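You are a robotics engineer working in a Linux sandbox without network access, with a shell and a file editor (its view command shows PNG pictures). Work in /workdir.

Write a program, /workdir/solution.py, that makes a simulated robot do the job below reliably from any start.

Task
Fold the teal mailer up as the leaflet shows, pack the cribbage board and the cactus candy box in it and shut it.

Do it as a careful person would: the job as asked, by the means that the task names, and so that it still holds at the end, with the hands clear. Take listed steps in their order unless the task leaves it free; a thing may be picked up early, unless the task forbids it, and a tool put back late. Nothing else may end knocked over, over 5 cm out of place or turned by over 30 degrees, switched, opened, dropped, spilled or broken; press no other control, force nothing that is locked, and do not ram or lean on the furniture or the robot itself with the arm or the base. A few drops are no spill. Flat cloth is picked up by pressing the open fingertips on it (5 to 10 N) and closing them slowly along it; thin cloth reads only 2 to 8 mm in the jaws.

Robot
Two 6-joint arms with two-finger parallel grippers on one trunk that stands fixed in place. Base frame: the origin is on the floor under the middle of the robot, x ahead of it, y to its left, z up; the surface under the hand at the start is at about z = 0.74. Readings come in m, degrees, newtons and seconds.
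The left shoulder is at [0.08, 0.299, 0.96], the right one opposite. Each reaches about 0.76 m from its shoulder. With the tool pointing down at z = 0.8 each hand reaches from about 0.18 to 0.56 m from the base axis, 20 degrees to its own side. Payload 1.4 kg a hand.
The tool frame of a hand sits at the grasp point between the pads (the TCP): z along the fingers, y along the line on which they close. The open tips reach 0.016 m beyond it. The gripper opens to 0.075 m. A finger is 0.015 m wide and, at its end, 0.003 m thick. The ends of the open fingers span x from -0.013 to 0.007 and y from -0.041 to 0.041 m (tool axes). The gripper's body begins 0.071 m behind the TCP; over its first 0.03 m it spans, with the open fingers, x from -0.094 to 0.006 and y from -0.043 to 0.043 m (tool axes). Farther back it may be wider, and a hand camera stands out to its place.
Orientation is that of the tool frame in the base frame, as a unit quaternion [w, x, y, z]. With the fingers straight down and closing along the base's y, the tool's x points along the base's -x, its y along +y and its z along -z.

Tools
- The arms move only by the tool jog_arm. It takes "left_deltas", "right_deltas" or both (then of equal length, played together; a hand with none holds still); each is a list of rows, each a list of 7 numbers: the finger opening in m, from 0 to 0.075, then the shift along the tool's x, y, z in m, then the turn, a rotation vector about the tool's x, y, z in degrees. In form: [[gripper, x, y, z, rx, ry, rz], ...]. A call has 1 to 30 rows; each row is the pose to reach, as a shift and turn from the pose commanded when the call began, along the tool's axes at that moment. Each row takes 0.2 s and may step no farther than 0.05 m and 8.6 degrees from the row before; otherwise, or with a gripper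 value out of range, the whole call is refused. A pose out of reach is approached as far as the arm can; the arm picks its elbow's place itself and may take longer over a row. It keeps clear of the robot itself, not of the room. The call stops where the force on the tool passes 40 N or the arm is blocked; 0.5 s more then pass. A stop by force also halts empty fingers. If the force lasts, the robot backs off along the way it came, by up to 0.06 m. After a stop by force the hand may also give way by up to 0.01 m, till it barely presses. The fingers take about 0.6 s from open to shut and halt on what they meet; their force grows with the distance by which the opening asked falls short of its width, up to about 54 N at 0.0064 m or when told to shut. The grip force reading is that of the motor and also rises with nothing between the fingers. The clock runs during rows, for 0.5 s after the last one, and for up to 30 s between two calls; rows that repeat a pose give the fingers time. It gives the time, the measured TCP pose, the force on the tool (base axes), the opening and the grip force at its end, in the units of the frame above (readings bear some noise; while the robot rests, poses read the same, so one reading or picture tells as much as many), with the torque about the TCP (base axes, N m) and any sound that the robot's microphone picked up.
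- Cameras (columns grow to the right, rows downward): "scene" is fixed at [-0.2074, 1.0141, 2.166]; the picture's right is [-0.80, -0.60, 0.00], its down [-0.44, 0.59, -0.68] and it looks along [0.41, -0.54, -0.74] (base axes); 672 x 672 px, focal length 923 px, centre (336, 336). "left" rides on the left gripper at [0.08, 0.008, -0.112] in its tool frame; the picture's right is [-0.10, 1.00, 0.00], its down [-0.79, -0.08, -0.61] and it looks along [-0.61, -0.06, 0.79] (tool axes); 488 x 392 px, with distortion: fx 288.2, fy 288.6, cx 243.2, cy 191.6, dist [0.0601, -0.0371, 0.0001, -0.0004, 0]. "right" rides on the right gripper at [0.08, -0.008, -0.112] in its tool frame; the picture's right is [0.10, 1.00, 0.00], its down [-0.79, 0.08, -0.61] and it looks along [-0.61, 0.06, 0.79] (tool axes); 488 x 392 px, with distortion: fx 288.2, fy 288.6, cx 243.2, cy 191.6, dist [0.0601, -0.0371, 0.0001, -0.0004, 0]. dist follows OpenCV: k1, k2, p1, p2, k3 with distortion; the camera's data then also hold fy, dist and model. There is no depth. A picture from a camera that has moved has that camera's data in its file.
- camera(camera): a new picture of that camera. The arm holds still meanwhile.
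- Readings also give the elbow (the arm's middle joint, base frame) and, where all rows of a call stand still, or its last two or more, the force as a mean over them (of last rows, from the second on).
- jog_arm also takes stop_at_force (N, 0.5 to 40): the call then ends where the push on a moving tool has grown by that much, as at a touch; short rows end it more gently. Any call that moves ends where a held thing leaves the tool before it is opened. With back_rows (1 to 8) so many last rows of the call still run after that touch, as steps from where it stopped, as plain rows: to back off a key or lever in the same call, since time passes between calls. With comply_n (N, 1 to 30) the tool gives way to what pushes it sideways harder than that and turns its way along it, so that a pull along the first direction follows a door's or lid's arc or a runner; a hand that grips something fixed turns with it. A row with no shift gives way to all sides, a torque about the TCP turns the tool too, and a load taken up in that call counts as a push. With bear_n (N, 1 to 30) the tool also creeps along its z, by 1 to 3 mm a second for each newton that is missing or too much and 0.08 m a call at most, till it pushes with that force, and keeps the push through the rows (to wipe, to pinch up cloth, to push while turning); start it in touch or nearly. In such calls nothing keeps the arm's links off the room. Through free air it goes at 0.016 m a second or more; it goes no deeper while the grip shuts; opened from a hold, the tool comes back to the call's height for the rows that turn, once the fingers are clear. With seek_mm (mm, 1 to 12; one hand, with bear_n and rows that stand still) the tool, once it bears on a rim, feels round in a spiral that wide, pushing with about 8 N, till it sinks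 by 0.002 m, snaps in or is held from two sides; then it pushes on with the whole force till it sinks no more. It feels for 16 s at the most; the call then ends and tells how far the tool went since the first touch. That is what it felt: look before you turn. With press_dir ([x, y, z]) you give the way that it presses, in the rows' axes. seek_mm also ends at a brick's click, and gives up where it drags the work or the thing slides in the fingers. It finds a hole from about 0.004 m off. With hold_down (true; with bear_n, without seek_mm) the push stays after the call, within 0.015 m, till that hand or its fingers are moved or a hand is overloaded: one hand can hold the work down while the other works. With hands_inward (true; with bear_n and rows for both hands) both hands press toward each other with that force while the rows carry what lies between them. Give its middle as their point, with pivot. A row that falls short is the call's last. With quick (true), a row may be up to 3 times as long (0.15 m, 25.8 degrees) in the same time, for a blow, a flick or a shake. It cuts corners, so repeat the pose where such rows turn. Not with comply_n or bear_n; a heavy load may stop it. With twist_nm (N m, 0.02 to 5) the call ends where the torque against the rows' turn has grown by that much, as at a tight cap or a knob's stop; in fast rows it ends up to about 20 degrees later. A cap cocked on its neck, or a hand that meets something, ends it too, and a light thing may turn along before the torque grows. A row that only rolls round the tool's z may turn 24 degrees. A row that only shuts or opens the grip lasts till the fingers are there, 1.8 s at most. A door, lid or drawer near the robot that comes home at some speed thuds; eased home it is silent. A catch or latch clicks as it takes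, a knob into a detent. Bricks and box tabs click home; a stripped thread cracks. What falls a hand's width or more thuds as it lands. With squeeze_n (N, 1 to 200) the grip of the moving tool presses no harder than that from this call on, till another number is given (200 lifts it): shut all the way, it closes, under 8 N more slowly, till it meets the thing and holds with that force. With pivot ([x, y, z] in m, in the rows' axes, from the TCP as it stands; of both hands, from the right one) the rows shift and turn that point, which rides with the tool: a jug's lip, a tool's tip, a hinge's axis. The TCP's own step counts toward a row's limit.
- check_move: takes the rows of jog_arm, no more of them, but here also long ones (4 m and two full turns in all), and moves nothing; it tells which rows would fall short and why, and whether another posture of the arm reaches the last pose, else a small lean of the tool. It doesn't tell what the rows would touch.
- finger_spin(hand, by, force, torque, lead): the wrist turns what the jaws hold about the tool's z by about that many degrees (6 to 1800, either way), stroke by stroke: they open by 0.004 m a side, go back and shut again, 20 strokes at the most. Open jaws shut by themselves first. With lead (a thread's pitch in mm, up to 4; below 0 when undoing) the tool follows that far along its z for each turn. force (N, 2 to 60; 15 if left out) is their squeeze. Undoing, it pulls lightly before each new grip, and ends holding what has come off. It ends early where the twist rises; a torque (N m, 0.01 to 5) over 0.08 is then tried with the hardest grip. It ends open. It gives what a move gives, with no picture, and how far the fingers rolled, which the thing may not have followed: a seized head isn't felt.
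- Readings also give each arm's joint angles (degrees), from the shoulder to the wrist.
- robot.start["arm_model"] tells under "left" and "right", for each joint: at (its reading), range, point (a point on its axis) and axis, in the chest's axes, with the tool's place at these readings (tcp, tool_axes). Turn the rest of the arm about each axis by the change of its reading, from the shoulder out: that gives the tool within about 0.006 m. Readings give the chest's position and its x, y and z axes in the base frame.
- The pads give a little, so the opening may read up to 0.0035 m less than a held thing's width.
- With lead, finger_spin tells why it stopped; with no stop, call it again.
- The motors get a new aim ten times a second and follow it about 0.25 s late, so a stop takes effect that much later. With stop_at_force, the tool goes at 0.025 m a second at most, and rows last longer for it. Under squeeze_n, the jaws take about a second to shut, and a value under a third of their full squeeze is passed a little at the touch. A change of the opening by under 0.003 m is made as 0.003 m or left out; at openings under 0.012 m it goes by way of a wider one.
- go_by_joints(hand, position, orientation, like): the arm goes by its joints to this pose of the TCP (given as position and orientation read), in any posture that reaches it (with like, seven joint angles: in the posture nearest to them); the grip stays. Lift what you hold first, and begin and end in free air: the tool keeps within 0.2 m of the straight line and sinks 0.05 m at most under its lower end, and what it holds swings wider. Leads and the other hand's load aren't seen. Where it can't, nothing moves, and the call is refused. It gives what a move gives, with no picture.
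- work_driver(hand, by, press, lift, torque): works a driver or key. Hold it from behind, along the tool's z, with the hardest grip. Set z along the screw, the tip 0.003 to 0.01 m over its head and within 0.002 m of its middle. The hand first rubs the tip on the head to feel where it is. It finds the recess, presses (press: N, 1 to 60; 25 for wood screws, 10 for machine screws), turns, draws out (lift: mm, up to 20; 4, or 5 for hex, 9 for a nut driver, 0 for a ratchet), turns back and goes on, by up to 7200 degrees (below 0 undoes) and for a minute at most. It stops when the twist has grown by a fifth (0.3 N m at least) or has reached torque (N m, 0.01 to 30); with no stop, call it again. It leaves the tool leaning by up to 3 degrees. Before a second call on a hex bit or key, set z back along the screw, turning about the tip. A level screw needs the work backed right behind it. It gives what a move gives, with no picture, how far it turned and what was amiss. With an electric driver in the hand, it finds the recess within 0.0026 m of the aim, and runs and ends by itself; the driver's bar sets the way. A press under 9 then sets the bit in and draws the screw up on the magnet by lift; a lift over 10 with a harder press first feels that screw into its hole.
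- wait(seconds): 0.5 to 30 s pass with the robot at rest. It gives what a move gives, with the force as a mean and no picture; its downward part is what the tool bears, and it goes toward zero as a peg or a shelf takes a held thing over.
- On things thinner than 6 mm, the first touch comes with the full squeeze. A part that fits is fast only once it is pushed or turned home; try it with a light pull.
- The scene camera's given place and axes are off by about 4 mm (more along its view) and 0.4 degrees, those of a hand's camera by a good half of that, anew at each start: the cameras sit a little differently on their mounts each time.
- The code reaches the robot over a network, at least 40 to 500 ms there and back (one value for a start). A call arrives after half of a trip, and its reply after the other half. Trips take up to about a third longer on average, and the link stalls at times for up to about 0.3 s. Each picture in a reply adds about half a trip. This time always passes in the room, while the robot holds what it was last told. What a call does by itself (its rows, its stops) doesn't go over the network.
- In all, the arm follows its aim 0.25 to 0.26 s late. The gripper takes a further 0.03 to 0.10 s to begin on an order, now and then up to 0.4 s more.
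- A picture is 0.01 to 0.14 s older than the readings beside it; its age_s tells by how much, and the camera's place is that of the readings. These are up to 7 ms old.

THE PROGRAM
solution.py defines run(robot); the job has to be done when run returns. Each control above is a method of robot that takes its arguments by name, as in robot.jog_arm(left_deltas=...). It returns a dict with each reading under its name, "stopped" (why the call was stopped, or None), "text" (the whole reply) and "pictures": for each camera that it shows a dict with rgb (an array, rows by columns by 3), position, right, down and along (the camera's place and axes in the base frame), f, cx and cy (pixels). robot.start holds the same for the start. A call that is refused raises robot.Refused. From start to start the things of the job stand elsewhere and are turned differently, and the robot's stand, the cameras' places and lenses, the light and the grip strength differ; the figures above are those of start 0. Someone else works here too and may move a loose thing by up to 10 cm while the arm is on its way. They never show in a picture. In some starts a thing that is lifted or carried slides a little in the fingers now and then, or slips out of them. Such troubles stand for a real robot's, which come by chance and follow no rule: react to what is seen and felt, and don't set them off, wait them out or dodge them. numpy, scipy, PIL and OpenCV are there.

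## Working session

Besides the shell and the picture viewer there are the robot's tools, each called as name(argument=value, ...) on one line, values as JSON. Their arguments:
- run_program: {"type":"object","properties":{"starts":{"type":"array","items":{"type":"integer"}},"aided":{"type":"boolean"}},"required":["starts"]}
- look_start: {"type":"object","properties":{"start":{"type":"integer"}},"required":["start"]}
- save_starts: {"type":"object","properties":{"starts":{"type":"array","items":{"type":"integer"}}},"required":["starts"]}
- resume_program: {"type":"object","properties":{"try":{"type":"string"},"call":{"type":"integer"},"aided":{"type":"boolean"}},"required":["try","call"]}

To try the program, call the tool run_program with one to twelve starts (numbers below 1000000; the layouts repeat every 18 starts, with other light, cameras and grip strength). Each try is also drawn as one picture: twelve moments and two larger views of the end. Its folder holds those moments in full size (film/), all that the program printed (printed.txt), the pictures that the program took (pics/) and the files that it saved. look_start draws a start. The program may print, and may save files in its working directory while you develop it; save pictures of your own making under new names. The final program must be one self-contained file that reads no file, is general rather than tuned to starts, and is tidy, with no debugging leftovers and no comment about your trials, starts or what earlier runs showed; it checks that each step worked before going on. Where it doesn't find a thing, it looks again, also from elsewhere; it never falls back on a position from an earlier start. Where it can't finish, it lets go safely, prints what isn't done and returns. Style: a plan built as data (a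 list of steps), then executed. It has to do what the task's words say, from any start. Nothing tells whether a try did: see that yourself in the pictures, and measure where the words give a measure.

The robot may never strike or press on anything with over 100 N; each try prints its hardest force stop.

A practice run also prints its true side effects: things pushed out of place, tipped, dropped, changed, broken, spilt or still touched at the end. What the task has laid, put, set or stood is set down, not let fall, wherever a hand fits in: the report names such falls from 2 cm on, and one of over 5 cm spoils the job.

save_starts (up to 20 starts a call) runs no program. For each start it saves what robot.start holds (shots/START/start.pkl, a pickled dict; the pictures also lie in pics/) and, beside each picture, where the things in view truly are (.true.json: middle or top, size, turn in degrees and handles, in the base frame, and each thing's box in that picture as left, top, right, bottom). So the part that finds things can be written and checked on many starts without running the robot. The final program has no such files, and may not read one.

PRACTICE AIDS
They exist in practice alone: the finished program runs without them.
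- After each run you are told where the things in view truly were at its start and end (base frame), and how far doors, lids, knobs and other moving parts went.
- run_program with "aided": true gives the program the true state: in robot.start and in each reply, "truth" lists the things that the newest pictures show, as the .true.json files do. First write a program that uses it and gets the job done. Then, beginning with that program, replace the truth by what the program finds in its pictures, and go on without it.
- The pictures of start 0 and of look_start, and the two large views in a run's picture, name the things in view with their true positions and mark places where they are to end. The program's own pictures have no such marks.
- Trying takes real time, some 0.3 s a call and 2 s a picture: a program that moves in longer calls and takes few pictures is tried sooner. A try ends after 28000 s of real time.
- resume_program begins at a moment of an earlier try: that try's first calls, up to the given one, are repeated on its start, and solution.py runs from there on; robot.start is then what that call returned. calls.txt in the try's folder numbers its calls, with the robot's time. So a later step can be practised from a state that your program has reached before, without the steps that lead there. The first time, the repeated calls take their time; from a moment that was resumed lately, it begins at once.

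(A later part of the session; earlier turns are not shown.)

run_program(starts=[230,231,232,233,234,235,236,237,238,239,240,241])

```text
start 230: the program ran to its end; ended at 1122 s after 984 calls; force stops 2, the hardest at 40 N; side effects: none; picture: runs/160_start230/film.png
truly, at the start (base frame, m): teal mailer middle [0.421, 0.043, 0.741], turned -109.0 degrees; cribbage board middle [0.648, 0.306, 0.748], turned -80.0 degrees; teal mailer inside top [0.425, 0.042, 0.743], turned -109.0 degrees; cactus candy box middle [0.542, -0.253, 0.749], turned -55.0 degrees; teal mailer right inner wall middle [0.358, -0.135, 0.741], turned to -0.0 degrees (shut 90.0, open 0.0); teal mailer right wall top middle [0.37, -0.103, 0.741], turned to -0.0 degrees (shut 90.0, open 0.0); teal mailer left front ear middle [0.38, 0.172, 0.741], turned to -0.0 degrees (shut 90.0, open 0.0); teal mailer left inner wall middle [0.484, 0.221, 0.741], turned to -0.0 degrees (shut 90.0, open 0.0); teal mailer right outer wall middle [0.381, -0.07, 0.741], turned to -0.0 degrees (shut 90.0, open 0.0)
truly, at the end (base frame, m): teal mailer middle [0.352, 0.048, 0.741], turned -90.0 degrees; teal mailer left wall top middle [0.351, 0.133, 0.804], turned to 92.9 degrees (shut 90.0, open 0.0); teal mailer left outer wall middle [0.351, 0.136, 0.773], turned to 89.6 degrees (shut 90.0, open 0.0); teal mailer left lid wing middle [0.353, 0.124, 0.78], turned to 91.0 degrees (shut 90.0, open 0.0); teal mailer left inner wall middle [0.351, 0.129, 0.774], turned to 86.5 degrees (shut 90.0, open 0.0); teal mailer lid middle [0.352, 0.048, 0.803], turned to 90.8 degrees (shut 90.0, open 0.0); teal mailer front wall middle [0.3, 0.047, 0.773], turned to 89.2 degrees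 (shut 90.0, open 0.0); teal mailer tuck flap middle [0.303, 0.047, 0.773], turned to 88.8 degrees (shut 90.0, open 0.0); teal mailer right wall top middle [0.352, -0.038, 0.804], turned to 92.4 degrees (shut 90.0, open 0.0); teal mailer right outer wall middle [0.352, -0.041, 0.773], turned to 89.6 degrees (shut 90.0, open 0.0); teal mailer back wall middle [0.402, 0.048, 0.773], turned to 91.2 degrees (shut 90.0, open 0.0); teal mailer right inner wall middle [0.352, -0.034, 0.774], turned to 86.9 degrees (shut 90.0, open 0.0); teal mailer right lid wing middle [0.353, -0.03, 0.78], turned to 89.6 degrees (shut 90.0, open 0.0); mailer leaflet middle [0.722, -0.321, 0.873], turned -89.0 degrees
truly, parts that move: teal mailer right inner wall turns from 90 (shut) to 0 (open) degrees: -0 at the start, -0.2 to 109.4 on the way, 86.9 at the end; teal mailer right wall top turns from 90 (shut) to 0 (open) degrees: -0 at the start, -0.1 to 94 on the way, 92.4 at the end; teal mailer left front ear turns from 90 (shut) to 0 (open) degrees: -0 at the start, -10.5 to 151.7 on the way, 89.5 at the end; teal mailer left inner wall turns from 90 (shut) to 0 (open) degrees: -0 at the start, -0.2 to 110.8 on the way, 86.5 at the end; teal mailer right outer wall turns from 90 (shut) to 0 (open) degrees: -0 at the start, -0 to 90.6 on the way, 89.6 at the end; teal mailer left wall top turns from 90 (shut) to 0 (open) degrees: -0 at the start, -0.3 to 99.4 on the way, 92.9 at the end; teal mailer left outer wall turns from 90 (shut) to 0 (open) degrees: -0 at the start, -0 to 90.4 on the way, 89.6 at the end; teal mailer front wall turns from 90 (shut) to 0 (open) degrees: 0 at the start, 0 to 141.6 on the way, 89.2 at the end
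find the mailer and the items
put the cribbage board aside
put the cribbage board aside
put the candy box aside
slide the blank into place
  a move was stopped: stopped in row 22 (left hand): the force on the tool passed its limit at 40 N (the readings are from after the stop); the commanded pose is now the measured one
slide the blank into place
lift the front wall
lift the front wall
lift the front wall
lift the front wall
  a move was stopped: stopped in row 2 (left hand): the force on the tool passed its limit at 40 N (the readings are from after the stop); the commanded pose is now the measured one
lift the front wall
lift the front wall
raise the front wall
make the front wall stay up
raise the back wall
make the back wall stay up
fold the right back ear in
fold the right front ear in
roll the right side wall over
press the right tab home
fold the left back ear in
fold the left front ear in
roll the left side wall over
press the left tab home
pack the cribbage board
pack the candy box
fold the lid's left wing in
fold the lid's right wing in
bend the tuck flap
shut the lid
the mailer is packed and shut

start 231: the program ran to its end; ended at 1093 s after 969 calls; force stops 1, the hardest at 40 N; side effects: none; picture: runs/160_start231/film.png
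truly, at the start (base frame, m): teal mailer middle [0.363, -0.017, 0.741], turned -108.0 degrees; cribbage board middle [0.577, 0.157, 0.748], turned 6.0 degrees; cactus candy box middle [0.355, -0.304, 0.749], turned 2.0 degrees; teal mailer right inner wall middle [0.304, -0.196, 0.741], turned to -0.0 degrees (shut 90.0, open 0.0); mailer leaflet middle [0.595, -0.424, 0.873], turned -91.0 degrees; teal mailer right wall top middle [0.314, -0.163, 0.741], turned to -0.0 degrees (shut 90.0, open 0.0); teal mailer left inner wall middle [0.423, 0.163, 0.741], turned to -0.0 degrees (shut 90.0, open 0.0); teal mailer left front ear middle [0.32, 0.111, 0.741], turned to -0.0 degrees (shut 90.0, open 0.0); teal mailer left wall top middle [0.412, 0.13, 0.741], turned to -0.0 degrees (shut 90.0, open 0.0); teal mailer right outer wall middle [0.325, -0.13, 0.741], turned to -0.0 degrees (shut 90.0, open 0.0); teal mailer right back ear middle [0.407, -0.144, 0.741], turned to 0.0 degrees (shut 90.0, open 0.0); teal mailer left outer wall middle [0.401, 0.097, 0.741], turned to -0.0 degrees (shut 90.0, open 0.0); teal mailer right front ear middle [0.252, -0.093, 0.741], turned to -0.0 degrees (shut 90.0, open 0.0)
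truly, at the end (base frame, m): teal mailer left wall top middle [0.36, 0.139, 0.804], turned to 90.8 degrees (shut 90.0, open 0.0); teal mailer left outer wall middle [0.36, 0.142, 0.773], turned to 89.6 degrees (shut 90.0, open 0.0); teal mailer left lid wing middle [0.361, 0.13, 0.779], turned to 90.4 degrees (shut 90.0, open 0.0); teal mailer lid middle [0.358, 0.053, 0.803], turned to 91.1 degrees (shut 90.0, open 0.0); teal mailer right wall top middle [0.356, -0.032, 0.804], turned to 91.5 degrees (shut 90.0, open 0.0); teal mailer front wall middle [0.306, 0.055, 0.773], turned to 89.2 degrees (shut 90.0, open 0.0); teal mailer tuck flap middle [0.309, 0.054, 0.773], turned to 88.5 degrees (shut 90.0, open 0.0); teal mailer right outer wall middle [0.356, -0.035, 0.773], turned to 89.6 degrees (shut 90.0, open 0.0); teal mailer right inner wall middle [0.356, -0.028, 0.774], turned to 87.8 degrees (shut 90.0, open 0.0); teal mailer right lid wing middle [0.358, -0.024, 0.779], turned to 90.2 degrees (shut 90.0, open 0.0); teal mailer back wall middle [0.409, 0.052, 0.773], turned to 91.2 degrees (shut 90.0, open 0.0); mailer leaflet middle [0.595, -0.424, 0.873], turned -91.0 degrees
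truly, parts that move: teal mailer right inner wall turns from 90 (shut) to 0 (open) degrees: -0 at the start, -0.1 to 110.1 on the way, 87.8 at the end; teal mailer right wall top turns from 90 (shut) to 0 (open) degrees: -0 at the start, -0 to 95.4 on the way, 91.5 at the end; teal mailer left inner wall turns from 90 (shut) to 0 (open) degrees: -0 at the start, -0 to 109.3 on the way, 88.2 at the end; teal mailer left front ear turns from 90 (shut) to 0 (open) degrees: -0 at the start, -12.2 to 150.1 on the way, 89.4 at the end; teal mailer left wall top turns from 90 (shut) to 0 (open) degrees: -0 at the start, -0.1 to 98.9 on the way, 90.8 at the end; teal mailer right outer wall turns from 90 (shut) to 0 (open) degrees: -0 at the start, -0.8 to 90.5 on the way, 89.6 at the end; teal mailer right back ear turns from 90 (shut) to 0 (open) degrees: 0 at the start, -5.4 to 149.3 on the way, 89.4 at the end; teal mailer left outer wall turns from 90 (shut) to 0 (open) degrees: -0 at the start, -0 to 90.4 on the way, 89.6 at the end
find the mailer and the items
put the cribbage board aside
put the candy box aside
slide the blank into place
slide the blank into place
lift the front wall
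lift the front wall
lift the front wall
lift the front wall
  a move was stopped: stopped in row 2 (left hand): the force on the tool passed its limit at 40 N (the readings are from after the stop); the commanded pose is now the measured one
lift the front wall
raise the front wall
make the front wall stay up
raise the back wall
make the back wall stay up
fold the right back ear in
fold the right back ear in
fold the right front ear in
roll the right side wall over
press the right tab home
fold the left back ear in
fold the left front ear in
roll the left side wall over
press the left tab home
pack the cribbage board
pack the candy box
fold the lid's left wing in
fold the lid's right wing in
bend the tuck flap
shut the lid
the mailer is packed and shut

start 232: the program ran to its end; ended at 1272 s after 956 calls; force stops 0; side effects: none; picture: runs/160_start232/film.png
truly, at the start (base frame, m): teal mailer middle [0.28, 0.012, 0.741], turned -102.0 degrees; cribbage board middle [0.344, 0.276, 0.748], turned 8.0 degrees; teal mailer inside top [0.284, 0.011, 0.743], turned -102.0 degrees; cactus candy box middle [0.39, -0.255, 0.749], turned 54.0 degrees; teal mailer right back ear middle [0.338, -0.11, 0.741], turned to 0.0 degrees (shut 90.0, open 0.0); teal mailer right lid wing middle [0.421, -0.119, 0.741], turned to 0.0 degrees (shut 90.0, open 0.0); teal mailer right wall top middle [0.249, -0.139, 0.741], turned to -0.0 degrees (shut 90.0, open 0.0); teal mailer right inner wall middle [0.242, -0.173, 0.741], turned to -0.0 degrees (shut 90.0, open 0.0); teal mailer right outer wall middle [0.256, -0.105, 0.741], turned to -0.0 degrees (shut 90.0, open 0.0); teal mailer back wall middle [0.362, -0.005, 0.741], turned to -0.0 degrees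 (shut 90.0, open 0.0); teal mailer left front ear middle [0.222, 0.134, 0.741], turned to -0.0 degrees (shut 90.0, open 0.0); teal mailer lid middle [0.441, -0.021, 0.741], turned to -0.0 degrees (shut 90.0, open 0.0); teal mailer left outer wall middle [0.305, 0.13, 0.741], turned to -0.0 degrees (shut 90.0, open 0.0); teal mailer left wall top middle [0.312, 0.164, 0.741], turned to -0.0 degrees (shut 90.0, open 0.0); teal mailer front wall middle [0.199, 0.029, 0.741], turned to 0.0 degrees (shut 90.0, open 0.0); teal mailer left inner wall middle [0.318, 0.197, 0.741], turned to -0.0 degrees (shut 90.0, open 0.0)
truly, at the end (base frame, m): teal mailer left wall top middle [0.362, 0.138, 0.804], turned to 90.9 degrees (shut 90.0, open 0.0); teal mailer left outer wall middle [0.362, 0.141, 0.773], turned to 89.6 degrees (shut 90.0, open 0.0); teal mailer left lid wing middle [0.363, 0.13, 0.779], turned to 89.0 degrees (shut 90.0, open 0.0); teal mailer left inner wall middle [0.362, 0.134, 0.774], turned to 88.4 degrees (shut 90.0, open 0.0); teal mailer lid middle [0.36, 0.053, 0.802], turned to 91.4 degrees (shut 90.0, open 0.0); teal mailer front wall middle [0.308, 0.054, 0.773], turned to 89.2 degrees (shut 90.0, open 0.0); teal mailer tuck flap middle [0.311, 0.054, 0.772], turned to 88.2 degrees (shut 90.0, open 0.0); teal mailer right wall top middle [0.358, -0.033, 0.805], turned to 89.8 degrees (shut 90.0, open 0.0); mailer leaflet middle [0.597, -0.375, 0.873], turned -89.0 degrees; teal mailer back wall middle [0.411, 0.051, 0.773], turned to 91.2 degrees (shut 90.0, open 0.0); teal mailer right outer wall middle [0.358, -0.036, 0.773], turned to 89.6 degrees (shut 90.0, open 0.0); teal mailer right inner wall middle [0.358, -0.029, 0.774], turned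 to 89.5 degrees (shut 90.0, open 0.0); teal mailer right lid wing middle [0.36, -0.024, 0.779], turned to 90.2 degrees (shut 90.0, open 0.0)
truly, parts that move: teal mailer right back ear turns from 90 (shut) to 0 (open) degrees: 0 at the start, -5.5 to 150.8 on the way, 89.4 at the end; teal mailer right lid wing turns from 90 (shut) to 0 (open) degrees: 0 at the start, 0 to 151.7 on the way, 90.2 at the end; teal mailer right wall top turns from 90 (shut) to 0 (open) degrees: -0 at the start, -0 to 93.5 on the way, 89.8 at the end; teal mailer right inner wall turns from 90 (shut) to 0 (open) degrees: -0 at the start, -0.1 to 109.6 on the way, 89.5 at the end; teal mailer right outer wall turns from 90 (shut) to 0 (open) degrees: -0 at the start, -0 to 90.9 on the way, 89.6 at the end; teal mailer back wall turns from 90 (shut) to 0 (open) degrees: -0 at the start, -0.1 to 138.4 on the way, 91.2 at the end; teal mailer left front ear turns from 90 (shut) to 0 (open) degrees: -0 at the start, -8.7 to 151.7 on the way, 89.5 at the end; teal mailer lid turns from 90 (shut) to 0 (open) degrees: -0 at the start, -3.9 to 91.5 on the way, 91.4 at the end
find the mailer and the items
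put the cribbage board aside
put the candy box aside
slide the blank into place
slide the blank into place
lift the front wall
lift the front wall
lift the front wall
lift the front wall
raise the front wall
make the front wall stay up
raise the back wall
make the back wall stay up
fold the right back ear in
fold the right front ear in
roll the right side wall over
press the right tab home
fold the left back ear in
fold the left front ear in
roll the left side wall over
press the left tab home
pack the cribbage board
  the cribbage board is not in the hand
pack the cribbage board
pack the candy box
fold the lid's left wing in
fold the lid's right wing in
bend the tuck flap
shut the lid
the mailer is packed and shut

start 233: the program ran to its end; ended at 1203 s after 1045 calls; force stops 0; side effects: none; picture: runs/160_start233/film.png
truly, at the start (base frame, m): teal mailer middle [0.255, 0.072, 0.741], turned -85.0 degrees; cribbage board middle [0.471, 0.434, 0.748], turned 82.0 degrees; teal mailer inside top [0.259, 0.072, 0.743], turned -85.0 degrees; cactus candy box middle [0.382, -0.203, 0.749], turned 111.0 degrees; teal mailer right outer wall middle [0.266, -0.048, 0.741], turned to -0.0 degrees (shut 90.0, open 0.0); teal mailer right wall top middle [0.269, -0.082, 0.741], turned to -0.0 degrees (shut 90.0, open 0.0); teal mailer right inner wall middle [0.272, -0.116, 0.741], turned to -0.0 degrees (shut 90.0, open 0.0); teal mailer right back ear middle [0.346, -0.028, 0.741], turned to 0.0 degrees (shut 90.0, open 0.0); teal mailer right front ear middle [0.183, -0.043, 0.741], turned to -0.0 degrees (shut 90.0, open 0.0); teal mailer back wall middle [0.338, 0.08, 0.741], turned to -0.0 degrees (shut 90.0, open 0.0); teal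 mailer front wall middle [0.172, 0.064, 0.741], turned to 0.0 degrees (shut 90.0, open 0.0); teal mailer right lid wing middle [0.428, -0.013, 0.741], turned to 0.0 degrees (shut 90.0, open 0.0); teal mailer left inner wall middle [0.237, 0.26, 0.741], turned to -0.0 degrees (shut 90.0, open 0.0); teal mailer left back ear middle [0.326, 0.187, 0.741], turned to 0.0 degrees (shut 90.0, open 0.0); teal mailer left wall top middle [0.24, 0.226, 0.741], turned to -0.0 degrees (shut 90.0, open 0.0); teal mailer lid middle [0.418, 0.087, 0.741], turned to -0.0 degrees (shut 90.0, open 0.0)
truly, at the end (base frame, m): teal mailer middle [0.366, 0.053, 0.741], turned -90.0 degrees; teal mailer left wall top middle [0.365, 0.138, 0.804], turned to 91.0 degrees (shut 90.0, open 0.0); teal mailer left outer wall middle [0.365, 0.141, 0.773], turned to 89.6 degrees (shut 90.0, open 0.0); teal mailer left lid wing middle [0.367, 0.13, 0.779], turned to 89.2 degrees (shut 90.0, open 0.0); teal mailer left inner wall middle [0.366, 0.134, 0.774], turned to 88.3 degrees (shut 90.0, open 0.0); teal mailer lid middle [0.366, 0.053, 0.802], turned to 91.3 degrees (shut 90.0, open 0.0); mailer leaflet middle [0.585, -0.295, 0.873], turned -90.0 degrees; teal mailer front wall middle [0.314, 0.052, 0.773], turned to 89.2 degrees (shut 90.0, open 0.0); teal mailer tuck flap middle [0.317, 0.052, 0.772], turned to 88.3 degrees (shut 90.0, open 0.0); teal mailer right wall top middle [0.367, -0.032, 0.805], turned to 88.5 degrees (shut 90.0, open 0.0); teal mailer right outer wall middle [0.367, -0.036, 0.773], turned to 89.6 degrees (shut 90.0, open 0.0); teal mailer back wall middle [0.417, 0.053, 0.773], turned to 91.2 degrees (shut 90.0, open 0.0); teal mailer right inner wall middle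 [0.367, -0.029, 0.774], turned to 90.8 degrees (shut 90.0, open 0.0); teal mailer right lid wing middle [0.368, -0.024, 0.779], turned to 91.3 degrees (shut 90.0, open 0.0)
truly, parts that move: teal mailer right outer wall turns from 90 (shut) to 0 (open) degrees: -0 at the start, -0 to 92.4 on the way, 89.6 at the end; teal mailer right wall top turns from 90 (shut) to 0 (open) degrees: -0 at the start, -0.2 to 92.4 on the way, 88.5 at the end; teal mailer right inner wall turns from 90 (shut) to 0 (open) degrees: -0 at the start, -0.2 to 110.4 on the way, 90.8 at the end; teal mailer right back ear turns from 90 (shut) to 0 (open) degrees: 0 at the start, -5.9 to 149.4 on the way, 89.4 at the end; teal mailer right front ear turns from 90 (shut) to 0 (open) degrees: -0 at the start, -8.4 to 154.9 on the way, 89.4 at the end; teal mailer back wall turns from 90 (shut) to 0 (open) degrees: -0 at the start, -0 to 138.7 on the way, 91.2 at the end; teal mailer front wall turns from 90 (shut) to 0 (open) degrees: 0 at the start, 0 to 140.6 on the way, 89.2 at the end; teal mailer right lid wing turns from 90 (shut) to 0 (open) degrees: 0 at the start, -10.3 to 154.6 on the way, 91.3 at the end
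find the mailer and the items
put the candy box aside
slide the blank into place
lift the front wall
lift the front wall
lift the front wall
lift the front wall
raise the front wall
make the front wall stay up
raise the back wall
make the back wall stay up
fold the right back ear in
fold the right front ear in
roll the right side wall over
press the right tab home
work the right tab into its slot
  the left hand cannot reach
work the right tab into its slot
press the right tab home
fold the left back ear in
fold the left front ear in
roll the left side wall over
press the left tab home
pack the cribbage board
  a move was stopped: stopped in row 4 (left hand): the held thing left the tool; the commanded pose is now the measured one
  the cribbage board is not in the hand
pack the cribbage board
pack the candy box
fold the lid's left wing in
fold the lid's right wing in
bend the tuck flap
shut the lid
the mailer is packed and shut

start 234: the program ran to its end; ended at 971 s after 916 calls; force stops 0; side effects: none; picture: runs/160_start234/film.png
truly, at the start (base frame, m): teal mailer middle [0.438, 0.17, 0.741], turned -80.0 degrees; cribbage board middle [0.697, 0.408, 0.748], turned -89.0 degrees; teal mailer inside top [0.442, 0.17, 0.743], turned -80.0 degrees; cactus candy box middle [0.48, -0.247, 0.749], turned 151.0 degrees; teal mailer right front ear middle [0.377, 0.049, 0.741], turned to -0.0 degrees (shut 90.0, open 0.0); teal mailer right inner wall middle [0.472, -0.016, 0.741], turned to -0.0 degrees (shut 90.0, open 0.0); teal mailer right wall top middle [0.466, 0.017, 0.741], turned to -0.0 degrees (shut 90.0, open 0.0); teal mailer right outer wall middle [0.46, 0.052, 0.741], turned to -0.0 degrees (shut 90.0, open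 0.0); teal mailer front wall middle [0.357, 0.155, 0.741], turned to 0.0 degrees (shut 90.0, open 0.0); teal mailer left inner wall middle [0.405, 0.355, 0.741], turned to -0.0 degrees (shut 90.0, open 0.0); teal mailer left wall top middle [0.411, 0.322, 0.741], turned to -0.0 degrees (shut 90.0, open 0.0); teal mailer left front ear middle [0.339, 0.261, 0.741], turned to -0.0 degrees (shut 90.0, open 0.0); teal mailer left outer wall middle [0.417, 0.288, 0.741], turned to -0.0 degrees (shut 90.0, open 0.0); teal mailer right back ear middle [0.538, 0.079, 0.741], turned to 0.0 degrees (shut 90.0, open 0.0); teal mailer back wall middle [0.52, 0.185, 0.741], turned to -0.0 degrees (shut 90.0, open 0.0); teal mailer left back ear middle [0.499, 0.29, 0.741], turned to 0.0 degrees (shut 90.0, open 0.0)
truly, at the end (base frame, m): teal mailer left wall top middle [0.378, 0.124, 0.804], turned to 93.4 degrees (shut 90.0, open 0.0); teal mailer left outer wall middle [0.378, 0.127, 0.773], turned to 89.6 degrees (shut 90.0, open 0.0); teal mailer left lid wing middle [0.38, 0.116, 0.779], turned to 89.0 degrees (shut 90.0, open 0.0); teal mailer left inner wall middle [0.378, 0.12, 0.773], turned to 86.0 degrees (shut 90.0, open 0.0); teal mailer lid middle [0.376, 0.039, 0.802], turned to 91.4 degrees (shut 90.0, open 0.0); teal mailer right wall top middle [0.373, -0.046, 0.805], turned to 90.3 degrees (shut 90.0, open 0.0); teal mailer front wall middle [0.324, 0.041, 0.773], turned to 89.2 degrees (shut 90.0, open 0.0); teal mailer tuck flap middle [0.327, 0.041, 0.772], turned to 88.2 degrees (shut 90.0, open 0.0); teal mailer right outer wall middle [0.373, -0.05, 0.773], turned to 89.6 degrees (shut 90.0, open 0.0); teal mailer right inner wall middle [0.373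, -0.042, 0.774], turned to 89.1 degrees (shut 90.0, open 0.0); teal mailer right lid wing middle [0.374, -0.038, 0.779], turned to 90.7 degrees (shut 90.0, open 0.0); teal mailer back wall middle [0.426, 0.037, 0.773], turned to 91.2 degrees (shut 90.0, open 0.0)
truly, parts that move: teal mailer right front ear turns from 90 (shut) to 0 (open) degrees: -0 at the start, -7.7 to 150.9 on the way, 89.4 at the end; teal mailer right inner wall turns from 90 (shut) to 0 (open) degrees: -0 at the start, -0.1 to 110.1 on the way, 89.1 at the end; teal mailer right wall top turns from 90 (shut) to 0 (open) degrees: -0 at the start, -0 to 91.7 on the way, 90.3 at the end; teal mailer right outer wall turns from 90 (shut) to 0 (open) degrees: -0 at the start, -0.1 to 90.4 on the way, 89.6 at the end; teal mailer front wall turns from 90 (shut) to 0 (open) degrees: 0 at the start, 0 to 140.2 on the way, 89.2 at the end; teal mailer left inner wall turns from 90 (shut) to 0 (open) degrees: -0 at the start, -0 to 108.7 on the way, 86 at the end; teal mailer left wall top turns from 90 (shut) to 0 (open) degrees: -0 at the start, -0.1 to 99.3 on the way, 93.4 at the end; teal mailer left front ear turns from 90 (shut) to 0 (open) degrees: -0 at the start, -7.7 to 155.3 on the way, 89.4 at the end
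find the mailer and the items
put the cribbage board aside
put the candy box aside
slide the blank into place
slide the blank into place
lift the front wall
lift the front wall
lift the front wall
lift the front wall
lift the front wall
raise the front wall
make the front wall stay up
raise the back wall
make the back wall stay up
fold the right back ear in
fold the right front ear in
roll the right side wall over
press the right tab home
fold the left back ear in
fold the left front ear in
roll the left side wall over
press the left tab home
pack the cribbage board
pack the candy box
fold the lid's left wing in
fold the lid's right wing in
bend the tuck flap
shut the lid
the mailer is packed and shut

start 235: the program ran to its end; ended at 1010 s after 880 calls; force stops 0; side effects: none; picture: runs/160_start235/film.png
truly, at the start (base frame, m): teal mailer middle [0.398, -0.004, 0.741], turned -119.0 degrees; cribbage board middle [0.611, 0.167, 0.748], turned 176.0 degrees; teal mailer inside top [0.401, -0.006, 0.743], turned -119.0 degrees; cactus candy box middle [0.41, -0.442, 0.749], turned 29.0 degrees; teal mailer left front ear middle [0.379, 0.129, 0.741], turned to -0.0 degrees (shut 90.0, open 0.0); teal mailer left inner wall middle [0.489, 0.161, 0.741], turned to -0.0 degrees (shut 90.0, open 0.0); mailer leaflet middle [0.694, -0.424, 0.873], turned -83.0 degrees; teal mailer left wall top middle [0.473, 0.131, 0.741], turned to -0.0 degrees (shut 90.0, open 0.0); teal mailer right inner wall middle [0.306, -0.17, 0.741], turned to -0.0 degrees (shut 90.0, open 0.0)
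truly, at the end (base frame, m): teal mailer left wall top middle [0.365, 0.125, 0.804], turned to 91.2 degrees (shut 90.0, open 0.0); teal mailer left outer wall middle [0.365, 0.129, 0.773], turned to 89.6 degrees (shut 90.0, open 0.0); teal mailer left lid wing middle [0.367, 0.118, 0.779], turned to 89.0 degrees (shut 90.0, open 0.0); teal mailer left inner wall middle [0.365, 0.122, 0.774], turned to 88.2 degrees (shut 90.0, open 0.0); teal mailer lid middle [0.368, 0.04, 0.802], turned to 91.4 degrees (shut 90.0, open 0.0); teal mailer front wall middle [0.316, 0.039, 0.773], turned to 89.2 degrees (shut 90.0, open 0.0); teal mailer right wall top middle [0.371, -0.045, 0.804], turned to 92.3 degrees (shut 90.0, open 0.0); teal mailer tuck flap middle [0.319, 0.039, 0.772], turned to 88.2 degrees (shut 90.0, open 0.0); teal mailer right outer wall middle [0.371, -0.048, 0.773], turned to 89.6 degrees (shut 90.0, open 0.0); teal mailer right inner wall middle [0.371, -0.041, 0.774], turned to 87.1 degrees (shut 90.0, open 0.0); teal mailer right lid wing middle [0.372, -0.037, 0.779], turned to 90.3 degrees (shut 90.0, open 0.0); teal mailer back wall middle [0.419, 0.042, 0.773], turned to 91.2 degrees (shut 90.0, open 0.0); mailer leaflet middle [0.694, -0.424, 0.873], turned -83.0 degrees
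truly, parts that move: teal mailer left front ear turns from 90 (shut) to 0 (open) degrees: -0 at the start, -7.8 to 151.9 on the way, 89.5 at the end; teal mailer left inner wall turns from 90 (shut) to 0 (open) degrees: -0 at the start, -0 to 109.7 on the way, 88.2 at the end; teal mailer left wall top turns from 90 (shut) to 0 (open) degrees: -0 at the start, -0.1 to 99.4 on the way, 91.2 at the end; teal mailer right inner wall turns from 90 (shut) to 0 (open) degrees: -0 at the start, -0 to 109.7 on the way, 87.1 at the end; teal mailer left outer wall turns from 90 (shut) to 0 (open) degrees: -0 at the start, -0 to 90.4 on the way, 89.6 at the end; teal mailer front wall turns from 90 (shut) to 0 (open) degrees: 0 at the start, 0 to 140.3 on the way, 89.2 at the end; teal mailer left back ear turns from 90 (shut) to 0 (open) degrees: 0 at the start, -2.2 to 146.7 on the way, 89.5 at the end; teal mailer right front ear turns from 90 (shut) to 0 (open) degrees: -0 at the start, -7.8 to 155.9 on the way, 89.5 at the end
find the mailer and the items
put the cribbage board aside
slide the blank into place
slide the blank into place
lift the front wall
lift the front wall
lift the front wall
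lift the front wall
raise the front wall
make the front wall stay up
raise the back wall
make the back wall stay up
fold the right back ear in
fold the right front ear in
roll the right side wall over
press the right tab home
fold the left back ear in
fold the left front ear in
roll the left side wall over
press the left tab home
pack the cribbage board
pack the candy box
fold the lid's left wing in
fold the lid's right wing in
bend the tuck flap
shut the lid
the mailer is packed and shut

start 236: the program ran to its end; ended at 1125 s after 972 calls; force stops 1, the hardest at 40 N; side effects: none; picture: runs/160_start236/film.png
truly, at the start (base frame, m): teal mailer middle [0.257, 0.151, 0.741], turned -120.0 degrees; cribbage board middle [0.412, 0.395, 0.748], turned 127.0 degrees; teal mailer inside top [0.261, 0.149, 0.743], turned -120.0 degrees; cactus candy box middle [0.37, -0.272, 0.749], turned -40.0 degrees; teal mailer right back ear middle [0.274, 0.017, 0.741], turned to 0.0 degrees (shut 90.0, open 0.0); teal mailer right lid wing middle [0.349, -0.018, 0.741], turned to 0.0 degrees (shut 90.0, open 0.0); teal mailer right outer wall middle [0.197, 0.047, 0.741], turned to -0.0 degrees (shut 90.0, open 0.0); teal mailer right wall top middle [0.18, 0.016, 0.741], turned to -0.0 degrees (shut 90.0, open 0.0); teal mailer right inner wall middle [0.163, -0.013, 0.741], turned to -0.0 degrees (shut 90.0, open 0.0); teal mailer back wall middle [0.329, 0.109, 0.741], turned to -0.0 degrees (shut 90.0, open 0.0); teal mailer lid middle [0.4, 0.069, 0.741], turned to -0.0 degrees (shut 90.0, open 0.0); teal mailer tuck flap middle [0.467, 0.03, 0.741], turned to -0.0 degrees (shut 90.0, open 0.0); teal mailer front wall middle [0.185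, 0.192, 0.741], turned to 0.0 degrees (shut 90.0, open 0.0); teal mailer left back ear middle [0.381, 0.203, 0.741], turned to 0.0 degrees (shut 90.0, open 0.0); teal mailer left lid wing middle [0.449, 0.155, 0.741], turned to 0.0 degrees (shut 90.0, open 0.0); teal mailer left outer wall middle [0.317, 0.255, 0.741], turned to -0.0 degrees (shut 90.0, open 0.0)
truly, at the end (base frame, m): teal mailer left wall top middle [0.361, 0.134, 0.804], turned to 93.0 degrees (shut 90.0, open 0.0); teal mailer left outer wall middle [0.361, 0.138, 0.773], turned to 89.6 degrees (shut 90.0, open 0.0); teal mailer left lid wing middle [0.362, 0.126, 0.779], turned to 90.4 degrees (shut 90.0, open 0.0); teal mailer left inner wall middle [0.361, 0.13, 0.773], turned to 86.3 degrees (shut 90.0, open 0.0); teal mailer lid middle [0.359, 0.049, 0.802], turned to 91.1 degrees (shut 90.0, open 0.0); teal mailer front wall middle [0.307, 0.051, 0.773], turned to 89.2 degrees (shut 90.0, open 0.0); teal mailer tuck flap middle [0.31, 0.05, 0.772], turned to 88.5 degrees (shut 90.0, open 0.0); teal mailer right wall top middle [0.356, -0.036, 0.805], turned to 88.4 degrees (shut 90.0, open 0.0); mailer leaflet middle [0.589, -0.275, 0.873], turned -90.0 degrees; teal mailer right outer wall middle [0.356, -0.039, 0.773], turned to 89.6 degrees (shut 90.0, open 0.0); teal mailer right inner wall middle [0.356, -0.032, 0.774], turned to 90.9 degrees (shut 90.0, open 0.0); teal mailer back wall middle [0.409, 0.048, 0.773], turned to 91.2 degrees (shut 90.0, open 0.0); teal mailer right lid wing middle [0.358, -0.028, 0.779], turned to 90.7 degrees (shut 90.0, open 0.0)
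truly, parts that move: teal mailer right back ear turns from 90 (shut) to 0 (open) degrees: 0 at the start, -6.6 to 149.6 on the way, 89.4 at the end; teal mailer right lid wing turns from 90 (shut) to 0 (open) degrees: 0 at the start, 0 to 153.7 on the way, 90.7 at the end; teal mailer right outer wall turns from 90 (shut) to 0 (open) degrees: -0 at the start, -0 to 90.7 on the way, 89.6 at the end; teal mailer right wall top turns from 90 (shut) to 0 (open) degrees: -0 at the start, -0 to 91.7 on the way, 88.4 at the end; teal mailer right inner wall turns from 90 (shut) to 0 (open) degrees: -0 at the start, -0.1 to 111 on the way, 90.9 at the end; teal mailer back wall turns from 90 (shut) to 0 (open) degrees: -0 at the start, -0.1 to 139.1 on the way, 91.2 at the end; teal mailer lid turns from 90 (shut) to 0 (open) degrees: -0 at the start, -4.4 to 91.5 on the way, 91.1 at the end; teal mailer tuck flap turns from 90 (shut) to 0 (open) degrees: -0 at the start, -0 to 143.1 on the way, 88.5 at the end
find the mailer and the items
put the candy box aside
slide the blank into place
slide the blank into place
lift the front wall
lift the front wall
  a move was stopped: stopped in row 1 (left hand): the force on the tool passed its limit at 40 N (the readings are from after the stop); the commanded pose is now the measured one
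slide the blank into place
lift the front wall
lift the front wall
lift the front wall
lift the front wall
raise the front wall
make the front wall stay up
raise the back wall
make the back wall stay up
fold the right back ear in
fold the right front ear in
roll the right side wall over
press the right tab home
fold the left back ear in
fold the left front ear in
roll the left side wall over
press the left tab home
pack the cribbage board
pack the candy box
fold the lid's left wing in
fold the lid's right wing in
bend the tuck flap
shut the lid
the mailer is packed and shut

start 237: the program ran to its end; ended at 1116 s after 1038 calls; force stops 0; side effects: none; picture: runs/160_start237/film.png
truly, at the start (base frame, m): teal mailer middle [0.34, 0.192, 0.741], turned -153.0 degrees; cribbage board middle [0.514, 0.361, 0.748], turned -156.0 degrees; teal mailer inside top [0.342, 0.188, 0.743], turned -153.0 degrees; cactus candy box middle [0.281, -0.259, 0.749], turned 154.0 degrees; teal mailer right lid wing middle [0.325, 0.0, 0.741], turned to 0.0 degrees (shut 90.0, open 0.0); teal mailer right back ear middle [0.281, 0.071, 0.741], turned to 0.0 degrees (shut 90.0, open 0.0); teal mailer right wall top middle [0.202, 0.122, 0.741], turned to -0.0 degrees (shut 90.0, open 0.0); teal mailer right inner wall middle [0.171, 0.107, 0.741], turned to -0.0 degrees (shut 90.0, open 0.0); teal mailer right outer wall middle [0.233, 0.138, 0.741], turned to -0.0 degrees (shut 90.0, open 0.0); teal mailer lid middle [0.414, 0.045, 0.741], turned to -0.0 degrees (shut 90.0, open 0.0); teal mailer back wall middle [0.377, 0.118, 0.741], turned to -0.0 degrees (shut 90.0, open 0.0); teal mailer tuck flap middle [0.449, -0.024, 0.741], turned to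 -0.0 degrees (shut 90.0, open 0.0); teal mailer right front ear middle [0.207, 0.216, 0.741], turned to -0.0 degrees (shut 90.0, open 0.0); teal mailer left lid wing middle [0.503, 0.091, 0.741], turned to 0.0 degrees (shut 90.0, open 0.0); teal mailer left back ear middle [0.473, 0.168, 0.741], turned to 0.0 degrees (shut 90.0, open 0.0); teal mailer front wall middle [0.302, 0.266, 0.741], turned to 0.0 degrees (shut 90.0, open 0.0)
truly, at the end (base frame, m): teal mailer middle [0.376, 0.05, 0.741], turned -91.0 degrees; teal mailer left wall top middle [0.378, 0.135, 0.804], turned to 90.5 degrees (shut 90.0, open 0.0); teal mailer left outer wall middle [0.378, 0.139, 0.773], turned to 89.6 degrees (shut 90.0, open 0.0); teal mailer left lid wing middle [0.379, 0.128, 0.779], turned to 89.1 degrees (shut 90.0, open 0.0); mailer leaflet middle [0.577, -0.32, 0.873], turned -93.0 degrees; teal mailer lid middle [0.376, 0.05, 0.802], turned to 91.4 degrees (shut 90.0, open 0.0); teal mailer front wall middle [0.324, 0.051, 0.773], turned to 89.2 degrees (shut 90.0, open 0.0); teal mailer tuck flap middle [0.327, 0.051, 0.772], turned to 88.2 degrees (shut 90.0, open 0.0); teal mailer right wall top middle [0.374, -0.035, 0.804], turned to 91.1 degrees (shut 90.0, open 0.0); teal mailer right outer wall middle [0.374, -0.038, 0.773], turned to 89.6 degrees (shut 90.0, open 0.0); teal mailer right inner wall middle [0.374, -0.031, 0.774], turned to 88.3 degrees (shut 90.0, open 0.0); teal mailer right lid wing middle [0.376, -0.027, 0.779], turned to 90.4 degrees (shut 90.0, open 0.0); teal mailer back wall middle [0.427, 0.049, 0.773], turned to 91.2 degrees (shut 90.0, open 0.0)
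truly, parts that move: teal mailer right lid wing turns from 90 (shut) to 0 (open) degrees: 0 at the start, 0 to 153.6 on the way, 90.4 at the end; teal mailer right back ear turns from 90 (shut) to 0 (open) degrees: 0 at the start, -4 to 149.8 on the way, 89.4 at the end; teal mailer right wall top turns from 90 (shut) to 0 (open) degrees: -0 at the start, -0 to 93.4 on the way, 91.1 at the end; teal mailer right inner wall turns from 90 (shut) to 0 (open) degrees: -0 at the start, -0.1 to 110.2 on the way, 88.3 at the end; teal mailer right outer wall turns from 90 (shut) to 0 (open) degrees: -0 at the start, -0 to 91.1 on the way, 89.6 at the end; teal mailer lid turns from 90 (shut) to 0 (open) degrees: -0 at the start, -4.2 to 91.5 on the way, 91.4 at the end; teal mailer back wall turns from 90 (shut) to 0 (open) degrees: -0 at the start, -0.1 to 137.4 on the way, 91.2 at the end; teal mailer tuck flap turns from 90 (shut) to 0 (open) degrees: -0 at the start, -0 to 120.9 on the way, 88.2 at the end
find the mailer and the items
put the cribbage board aside
put the candy box aside
slide the blank into place
slide the blank into place
lift the front wall
slide the blank into place
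lift the front wall
slide the blank into place
lift the front wall
lift the front wall
lift the front wall
lift the front wall
lift the front wall
raise the front wall
make the front wall stay up
raise the back wall
make the back wall stay up
fold the right back ear in
fold the right front ear in
roll the right side wall over
press the right tab home
fold the left back ear in
fold the left front ear in
roll the left side wall over
press the left tab home
pack the cribbage board
pack the candy box
fold the lid's left wing in
fold the lid's right wing in
bend the tuck flap
shut the lid
the mailer is packed and shut

start 238: the program ran to its end; ended at 1094 s after 935 calls; force stops 0; side effects: none; picture: runs/160_start238/film.png
truly, at the start (base frame, m): teal mailer middle [0.313, 0.138, 0.741], turned -118.0 degrees; cribbage board middle [0.38, 0.414, 0.748], turned -111.0 degrees; teal mailer inside top [0.317, 0.137, 0.743], turned -118.0 degrees; cactus candy box middle [0.4, -0.275, 0.749], turned 27.0 degrees; teal mailer left front ear middle [0.292, 0.272, 0.741], turned to -0.0 degrees (shut 90.0, open 0.0); teal mailer left wall top middle [0.387, 0.275, 0.741], turned to -0.0 degrees (shut 90.0, open 0.0); teal mailer left inner wall middle [0.403, 0.305, 0.741], turned to -0.0 degrees (shut 90.0, open 0.0); teal mailer left outer wall middle [0.37, 0.244, 0.741], turned to -0.0 degrees (shut 90.0, open 0.0); teal mailer left back ear middle [0.436, 0.195, 0.741], turned to 0.0 degrees (shut 90.0, open 0.0); teal mailer front wall middle [0.241, 0.178, 0.741], turned to 0.0 degrees (shut 90.0, open 0.0); teal mailer back wall middle [0.387, 0.099, 0.741], turned to -0.0 degrees (shut 90.0, open 0.0); teal mailer left lid wing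 middle [0.505, 0.149, 0.741], turned to 0.0 degrees (shut 90.0, open 0.0); mailer leaflet middle [0.613, -0.265, 0.873], turned -84.0 degrees; teal mailer right front ear middle [0.191, 0.082, 0.741], turned to -0.0 degrees (shut 90.0, open 0.0); teal mailer lid middle [0.458, 0.061, 0.741], turned to -0.0 degrees (shut 90.0, open 0.0); teal mailer right outer wall middle [0.257, 0.033, 0.741], turned to -0.0 degrees (shut 90.0, open 0.0)
truly, at the end (base frame, m): teal mailer left wall top middle [0.365, 0.137, 0.804], turned to 91.9 degrees (shut 90.0, open 0.0); teal mailer left outer wall middle [0.365, 0.14, 0.773], turned to 89.6 degrees (shut 90.0, open 0.0); teal mailer left lid wing middle [0.366, 0.129, 0.779], turned to 89.6 degrees (shut 90.0, open 0.0); teal mailer left inner wall middle [0.365, 0.133, 0.774], turned to 87.4 degrees (shut 90.0, open 0.0); teal mailer lid middle [0.365, 0.052, 0.802], turned to 91.4 degrees (shut 90.0, open 0.0); teal mailer front wall middle [0.312, 0.052, 0.773], turned to 89.2 degrees (shut 90.0, open 0.0); teal mailer tuck flap middle [0.315, 0.052, 0.772], turned to 88.2 degrees (shut 90.0, open 0.0); teal mailer right wall top middle [0.364, -0.033, 0.804], turned to 92.0 degrees (shut 90.0, open 0.0); teal mailer right outer wall middle [0.364, -0.037, 0.773], turned to 89.6 degrees (shut 90.0, open 0.0); teal mailer back wall middle [0.415, 0.052, 0.773], turned to 91.2 degrees (shut 90.0, open 0.0); teal mailer right inner wall middle [0.364, -0.03, 0.774], turned to 87.3 degrees (shut 90.0, open 0.0); teal mailer right lid wing middle [0.366, -0.025, 0.779], turned to 90.6 degrees (shut 90.0, open 0.0); mailer leaflet middle [0.613, -0.265, 0.873], turned -84.0 degrees
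truly, parts that move: teal mailer left front ear turns from 90 (shut) to 0 (open) degrees: -0 at the start, -9.2 to 145.2 on the way, 89.4 at the end; teal mailer left wall top turns from 90 (shut) to 0 (open) degrees: -0 at the start, -0.1 to 99 on the way, 91.9 at the end; teal mailer left inner wall turns from 90 (shut) to 0 (open) degrees: -0 at the start, -0 to 109.3 on the way, 87.4 at the end; teal mailer left outer wall turns from 90 (shut) to 0 (open) degrees: -0 at the start, -0 to 90.4 on the way, 89.6 at the end; teal mailer left back ear turns from 90 (shut) to 0 (open) degrees: 0 at the start, -10.8 to 144 on the way, 89.5 at the end; teal mailer front wall turns from 90 (shut) to 0 (open) degrees: 0 at the start, 0 to 140.9 on the way, 89.2 at the end; teal mailer back wall turns from 90 (shut) to 0 (open) degrees: -0 at the start, -0.2 to 138.5 on the way, 91.2 at the end; teal mailer left lid wing turns from 90 (shut) to 0 (open) degrees: 0 at the start, 0 to 151.4 on the way, 89.6 at the end
find the mailer and the items
put the candy box aside
slide the blank into place
slide the blank into place
lift the front wall
lift the front wall
lift the front wall
lift the front wall
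raise the front wall
make the front wall stay up
raise the back wall
make the back wall stay up
fold the right back ear in
fold the right front ear in
roll the right side wall over
press the right tab home
fold the left back ear in
fold the left front ear in
roll the left side wall over
press the left tab home
pack the cribbage board
pack the candy box
  a move was stopped: stopped in row 5 (right hand): the held thing left the tool; the commanded pose is now the measured one
  the candy box is not in the hand
pack the candy box
fold the lid's left wing in
fold the lid's right wing in
bend the tuck flap
shut the lid
the mailer is packed and shut

start 239: the program ran to its end; ended at 1273 s after 1131 calls; force stops 2, the hardest at 40 N; side effects: none; picture: runs/160_start239/film.png
truly, at the start (base frame, m): teal mailer middle [0.484, 0.18, 0.741], turned 169.0 degrees; cribbage board middle [0.334, 0.357, 0.748], turned -169.0 degrees; teal mailer inside top [0.483, 0.176, 0.743], turned 169.0 degrees; cactus candy box middle [0.335, -0.272, 0.749], turned -49.0 degrees; teal mailer right inner wall middle [0.298, 0.216, 0.741], turned to -0.0 degrees (shut 90.0, open 0.0); teal mailer right wall top middle [0.332, 0.21, 0.741], turned to -0.0 degrees (shut 90.0, open 0.0); teal mailer right outer wall middle [0.366, 0.203, 0.741], turned to -0.0 degrees (shut 90.0, open 0.0); teal mailer right front ear middle [0.394, 0.281, 0.741], turned to -0.0 degrees (shut 90.0, open 0.0); teal mailer right lid wing middle [0.354, 0.038, 0.741], turned to 0.0 degrees (shut 90.0, open 0.0); teal mailer right back ear middle [0.362, 0.121, 0.741], turned to 0.0 degrees (shut 90.0, open 0.0); teal mailer tuck flap middle [0.437, -0.058, 0.741], turned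 to -0.0 degrees (shut 90.0, open 0.0); teal mailer front wall middle [0.499, 0.261, 0.741], turned to 0.0 degrees (shut 90.0, open 0.0); teal mailer lid middle [0.452, 0.019, 0.741], turned to -0.0 degrees (shut 90.0, open 0.0); teal mailer back wall middle [0.468, 0.098, 0.741], turned to -0.0 degrees (shut 90.0, open 0.0); teal mailer left lid wing middle [0.55, 0.0, 0.741], turned to 0.0 degrees (shut 90.0, open 0.0); teal mailer left front ear middle [0.605, 0.24, 0.741], turned to -0.0 degrees (shut 90.0, open 0.0)
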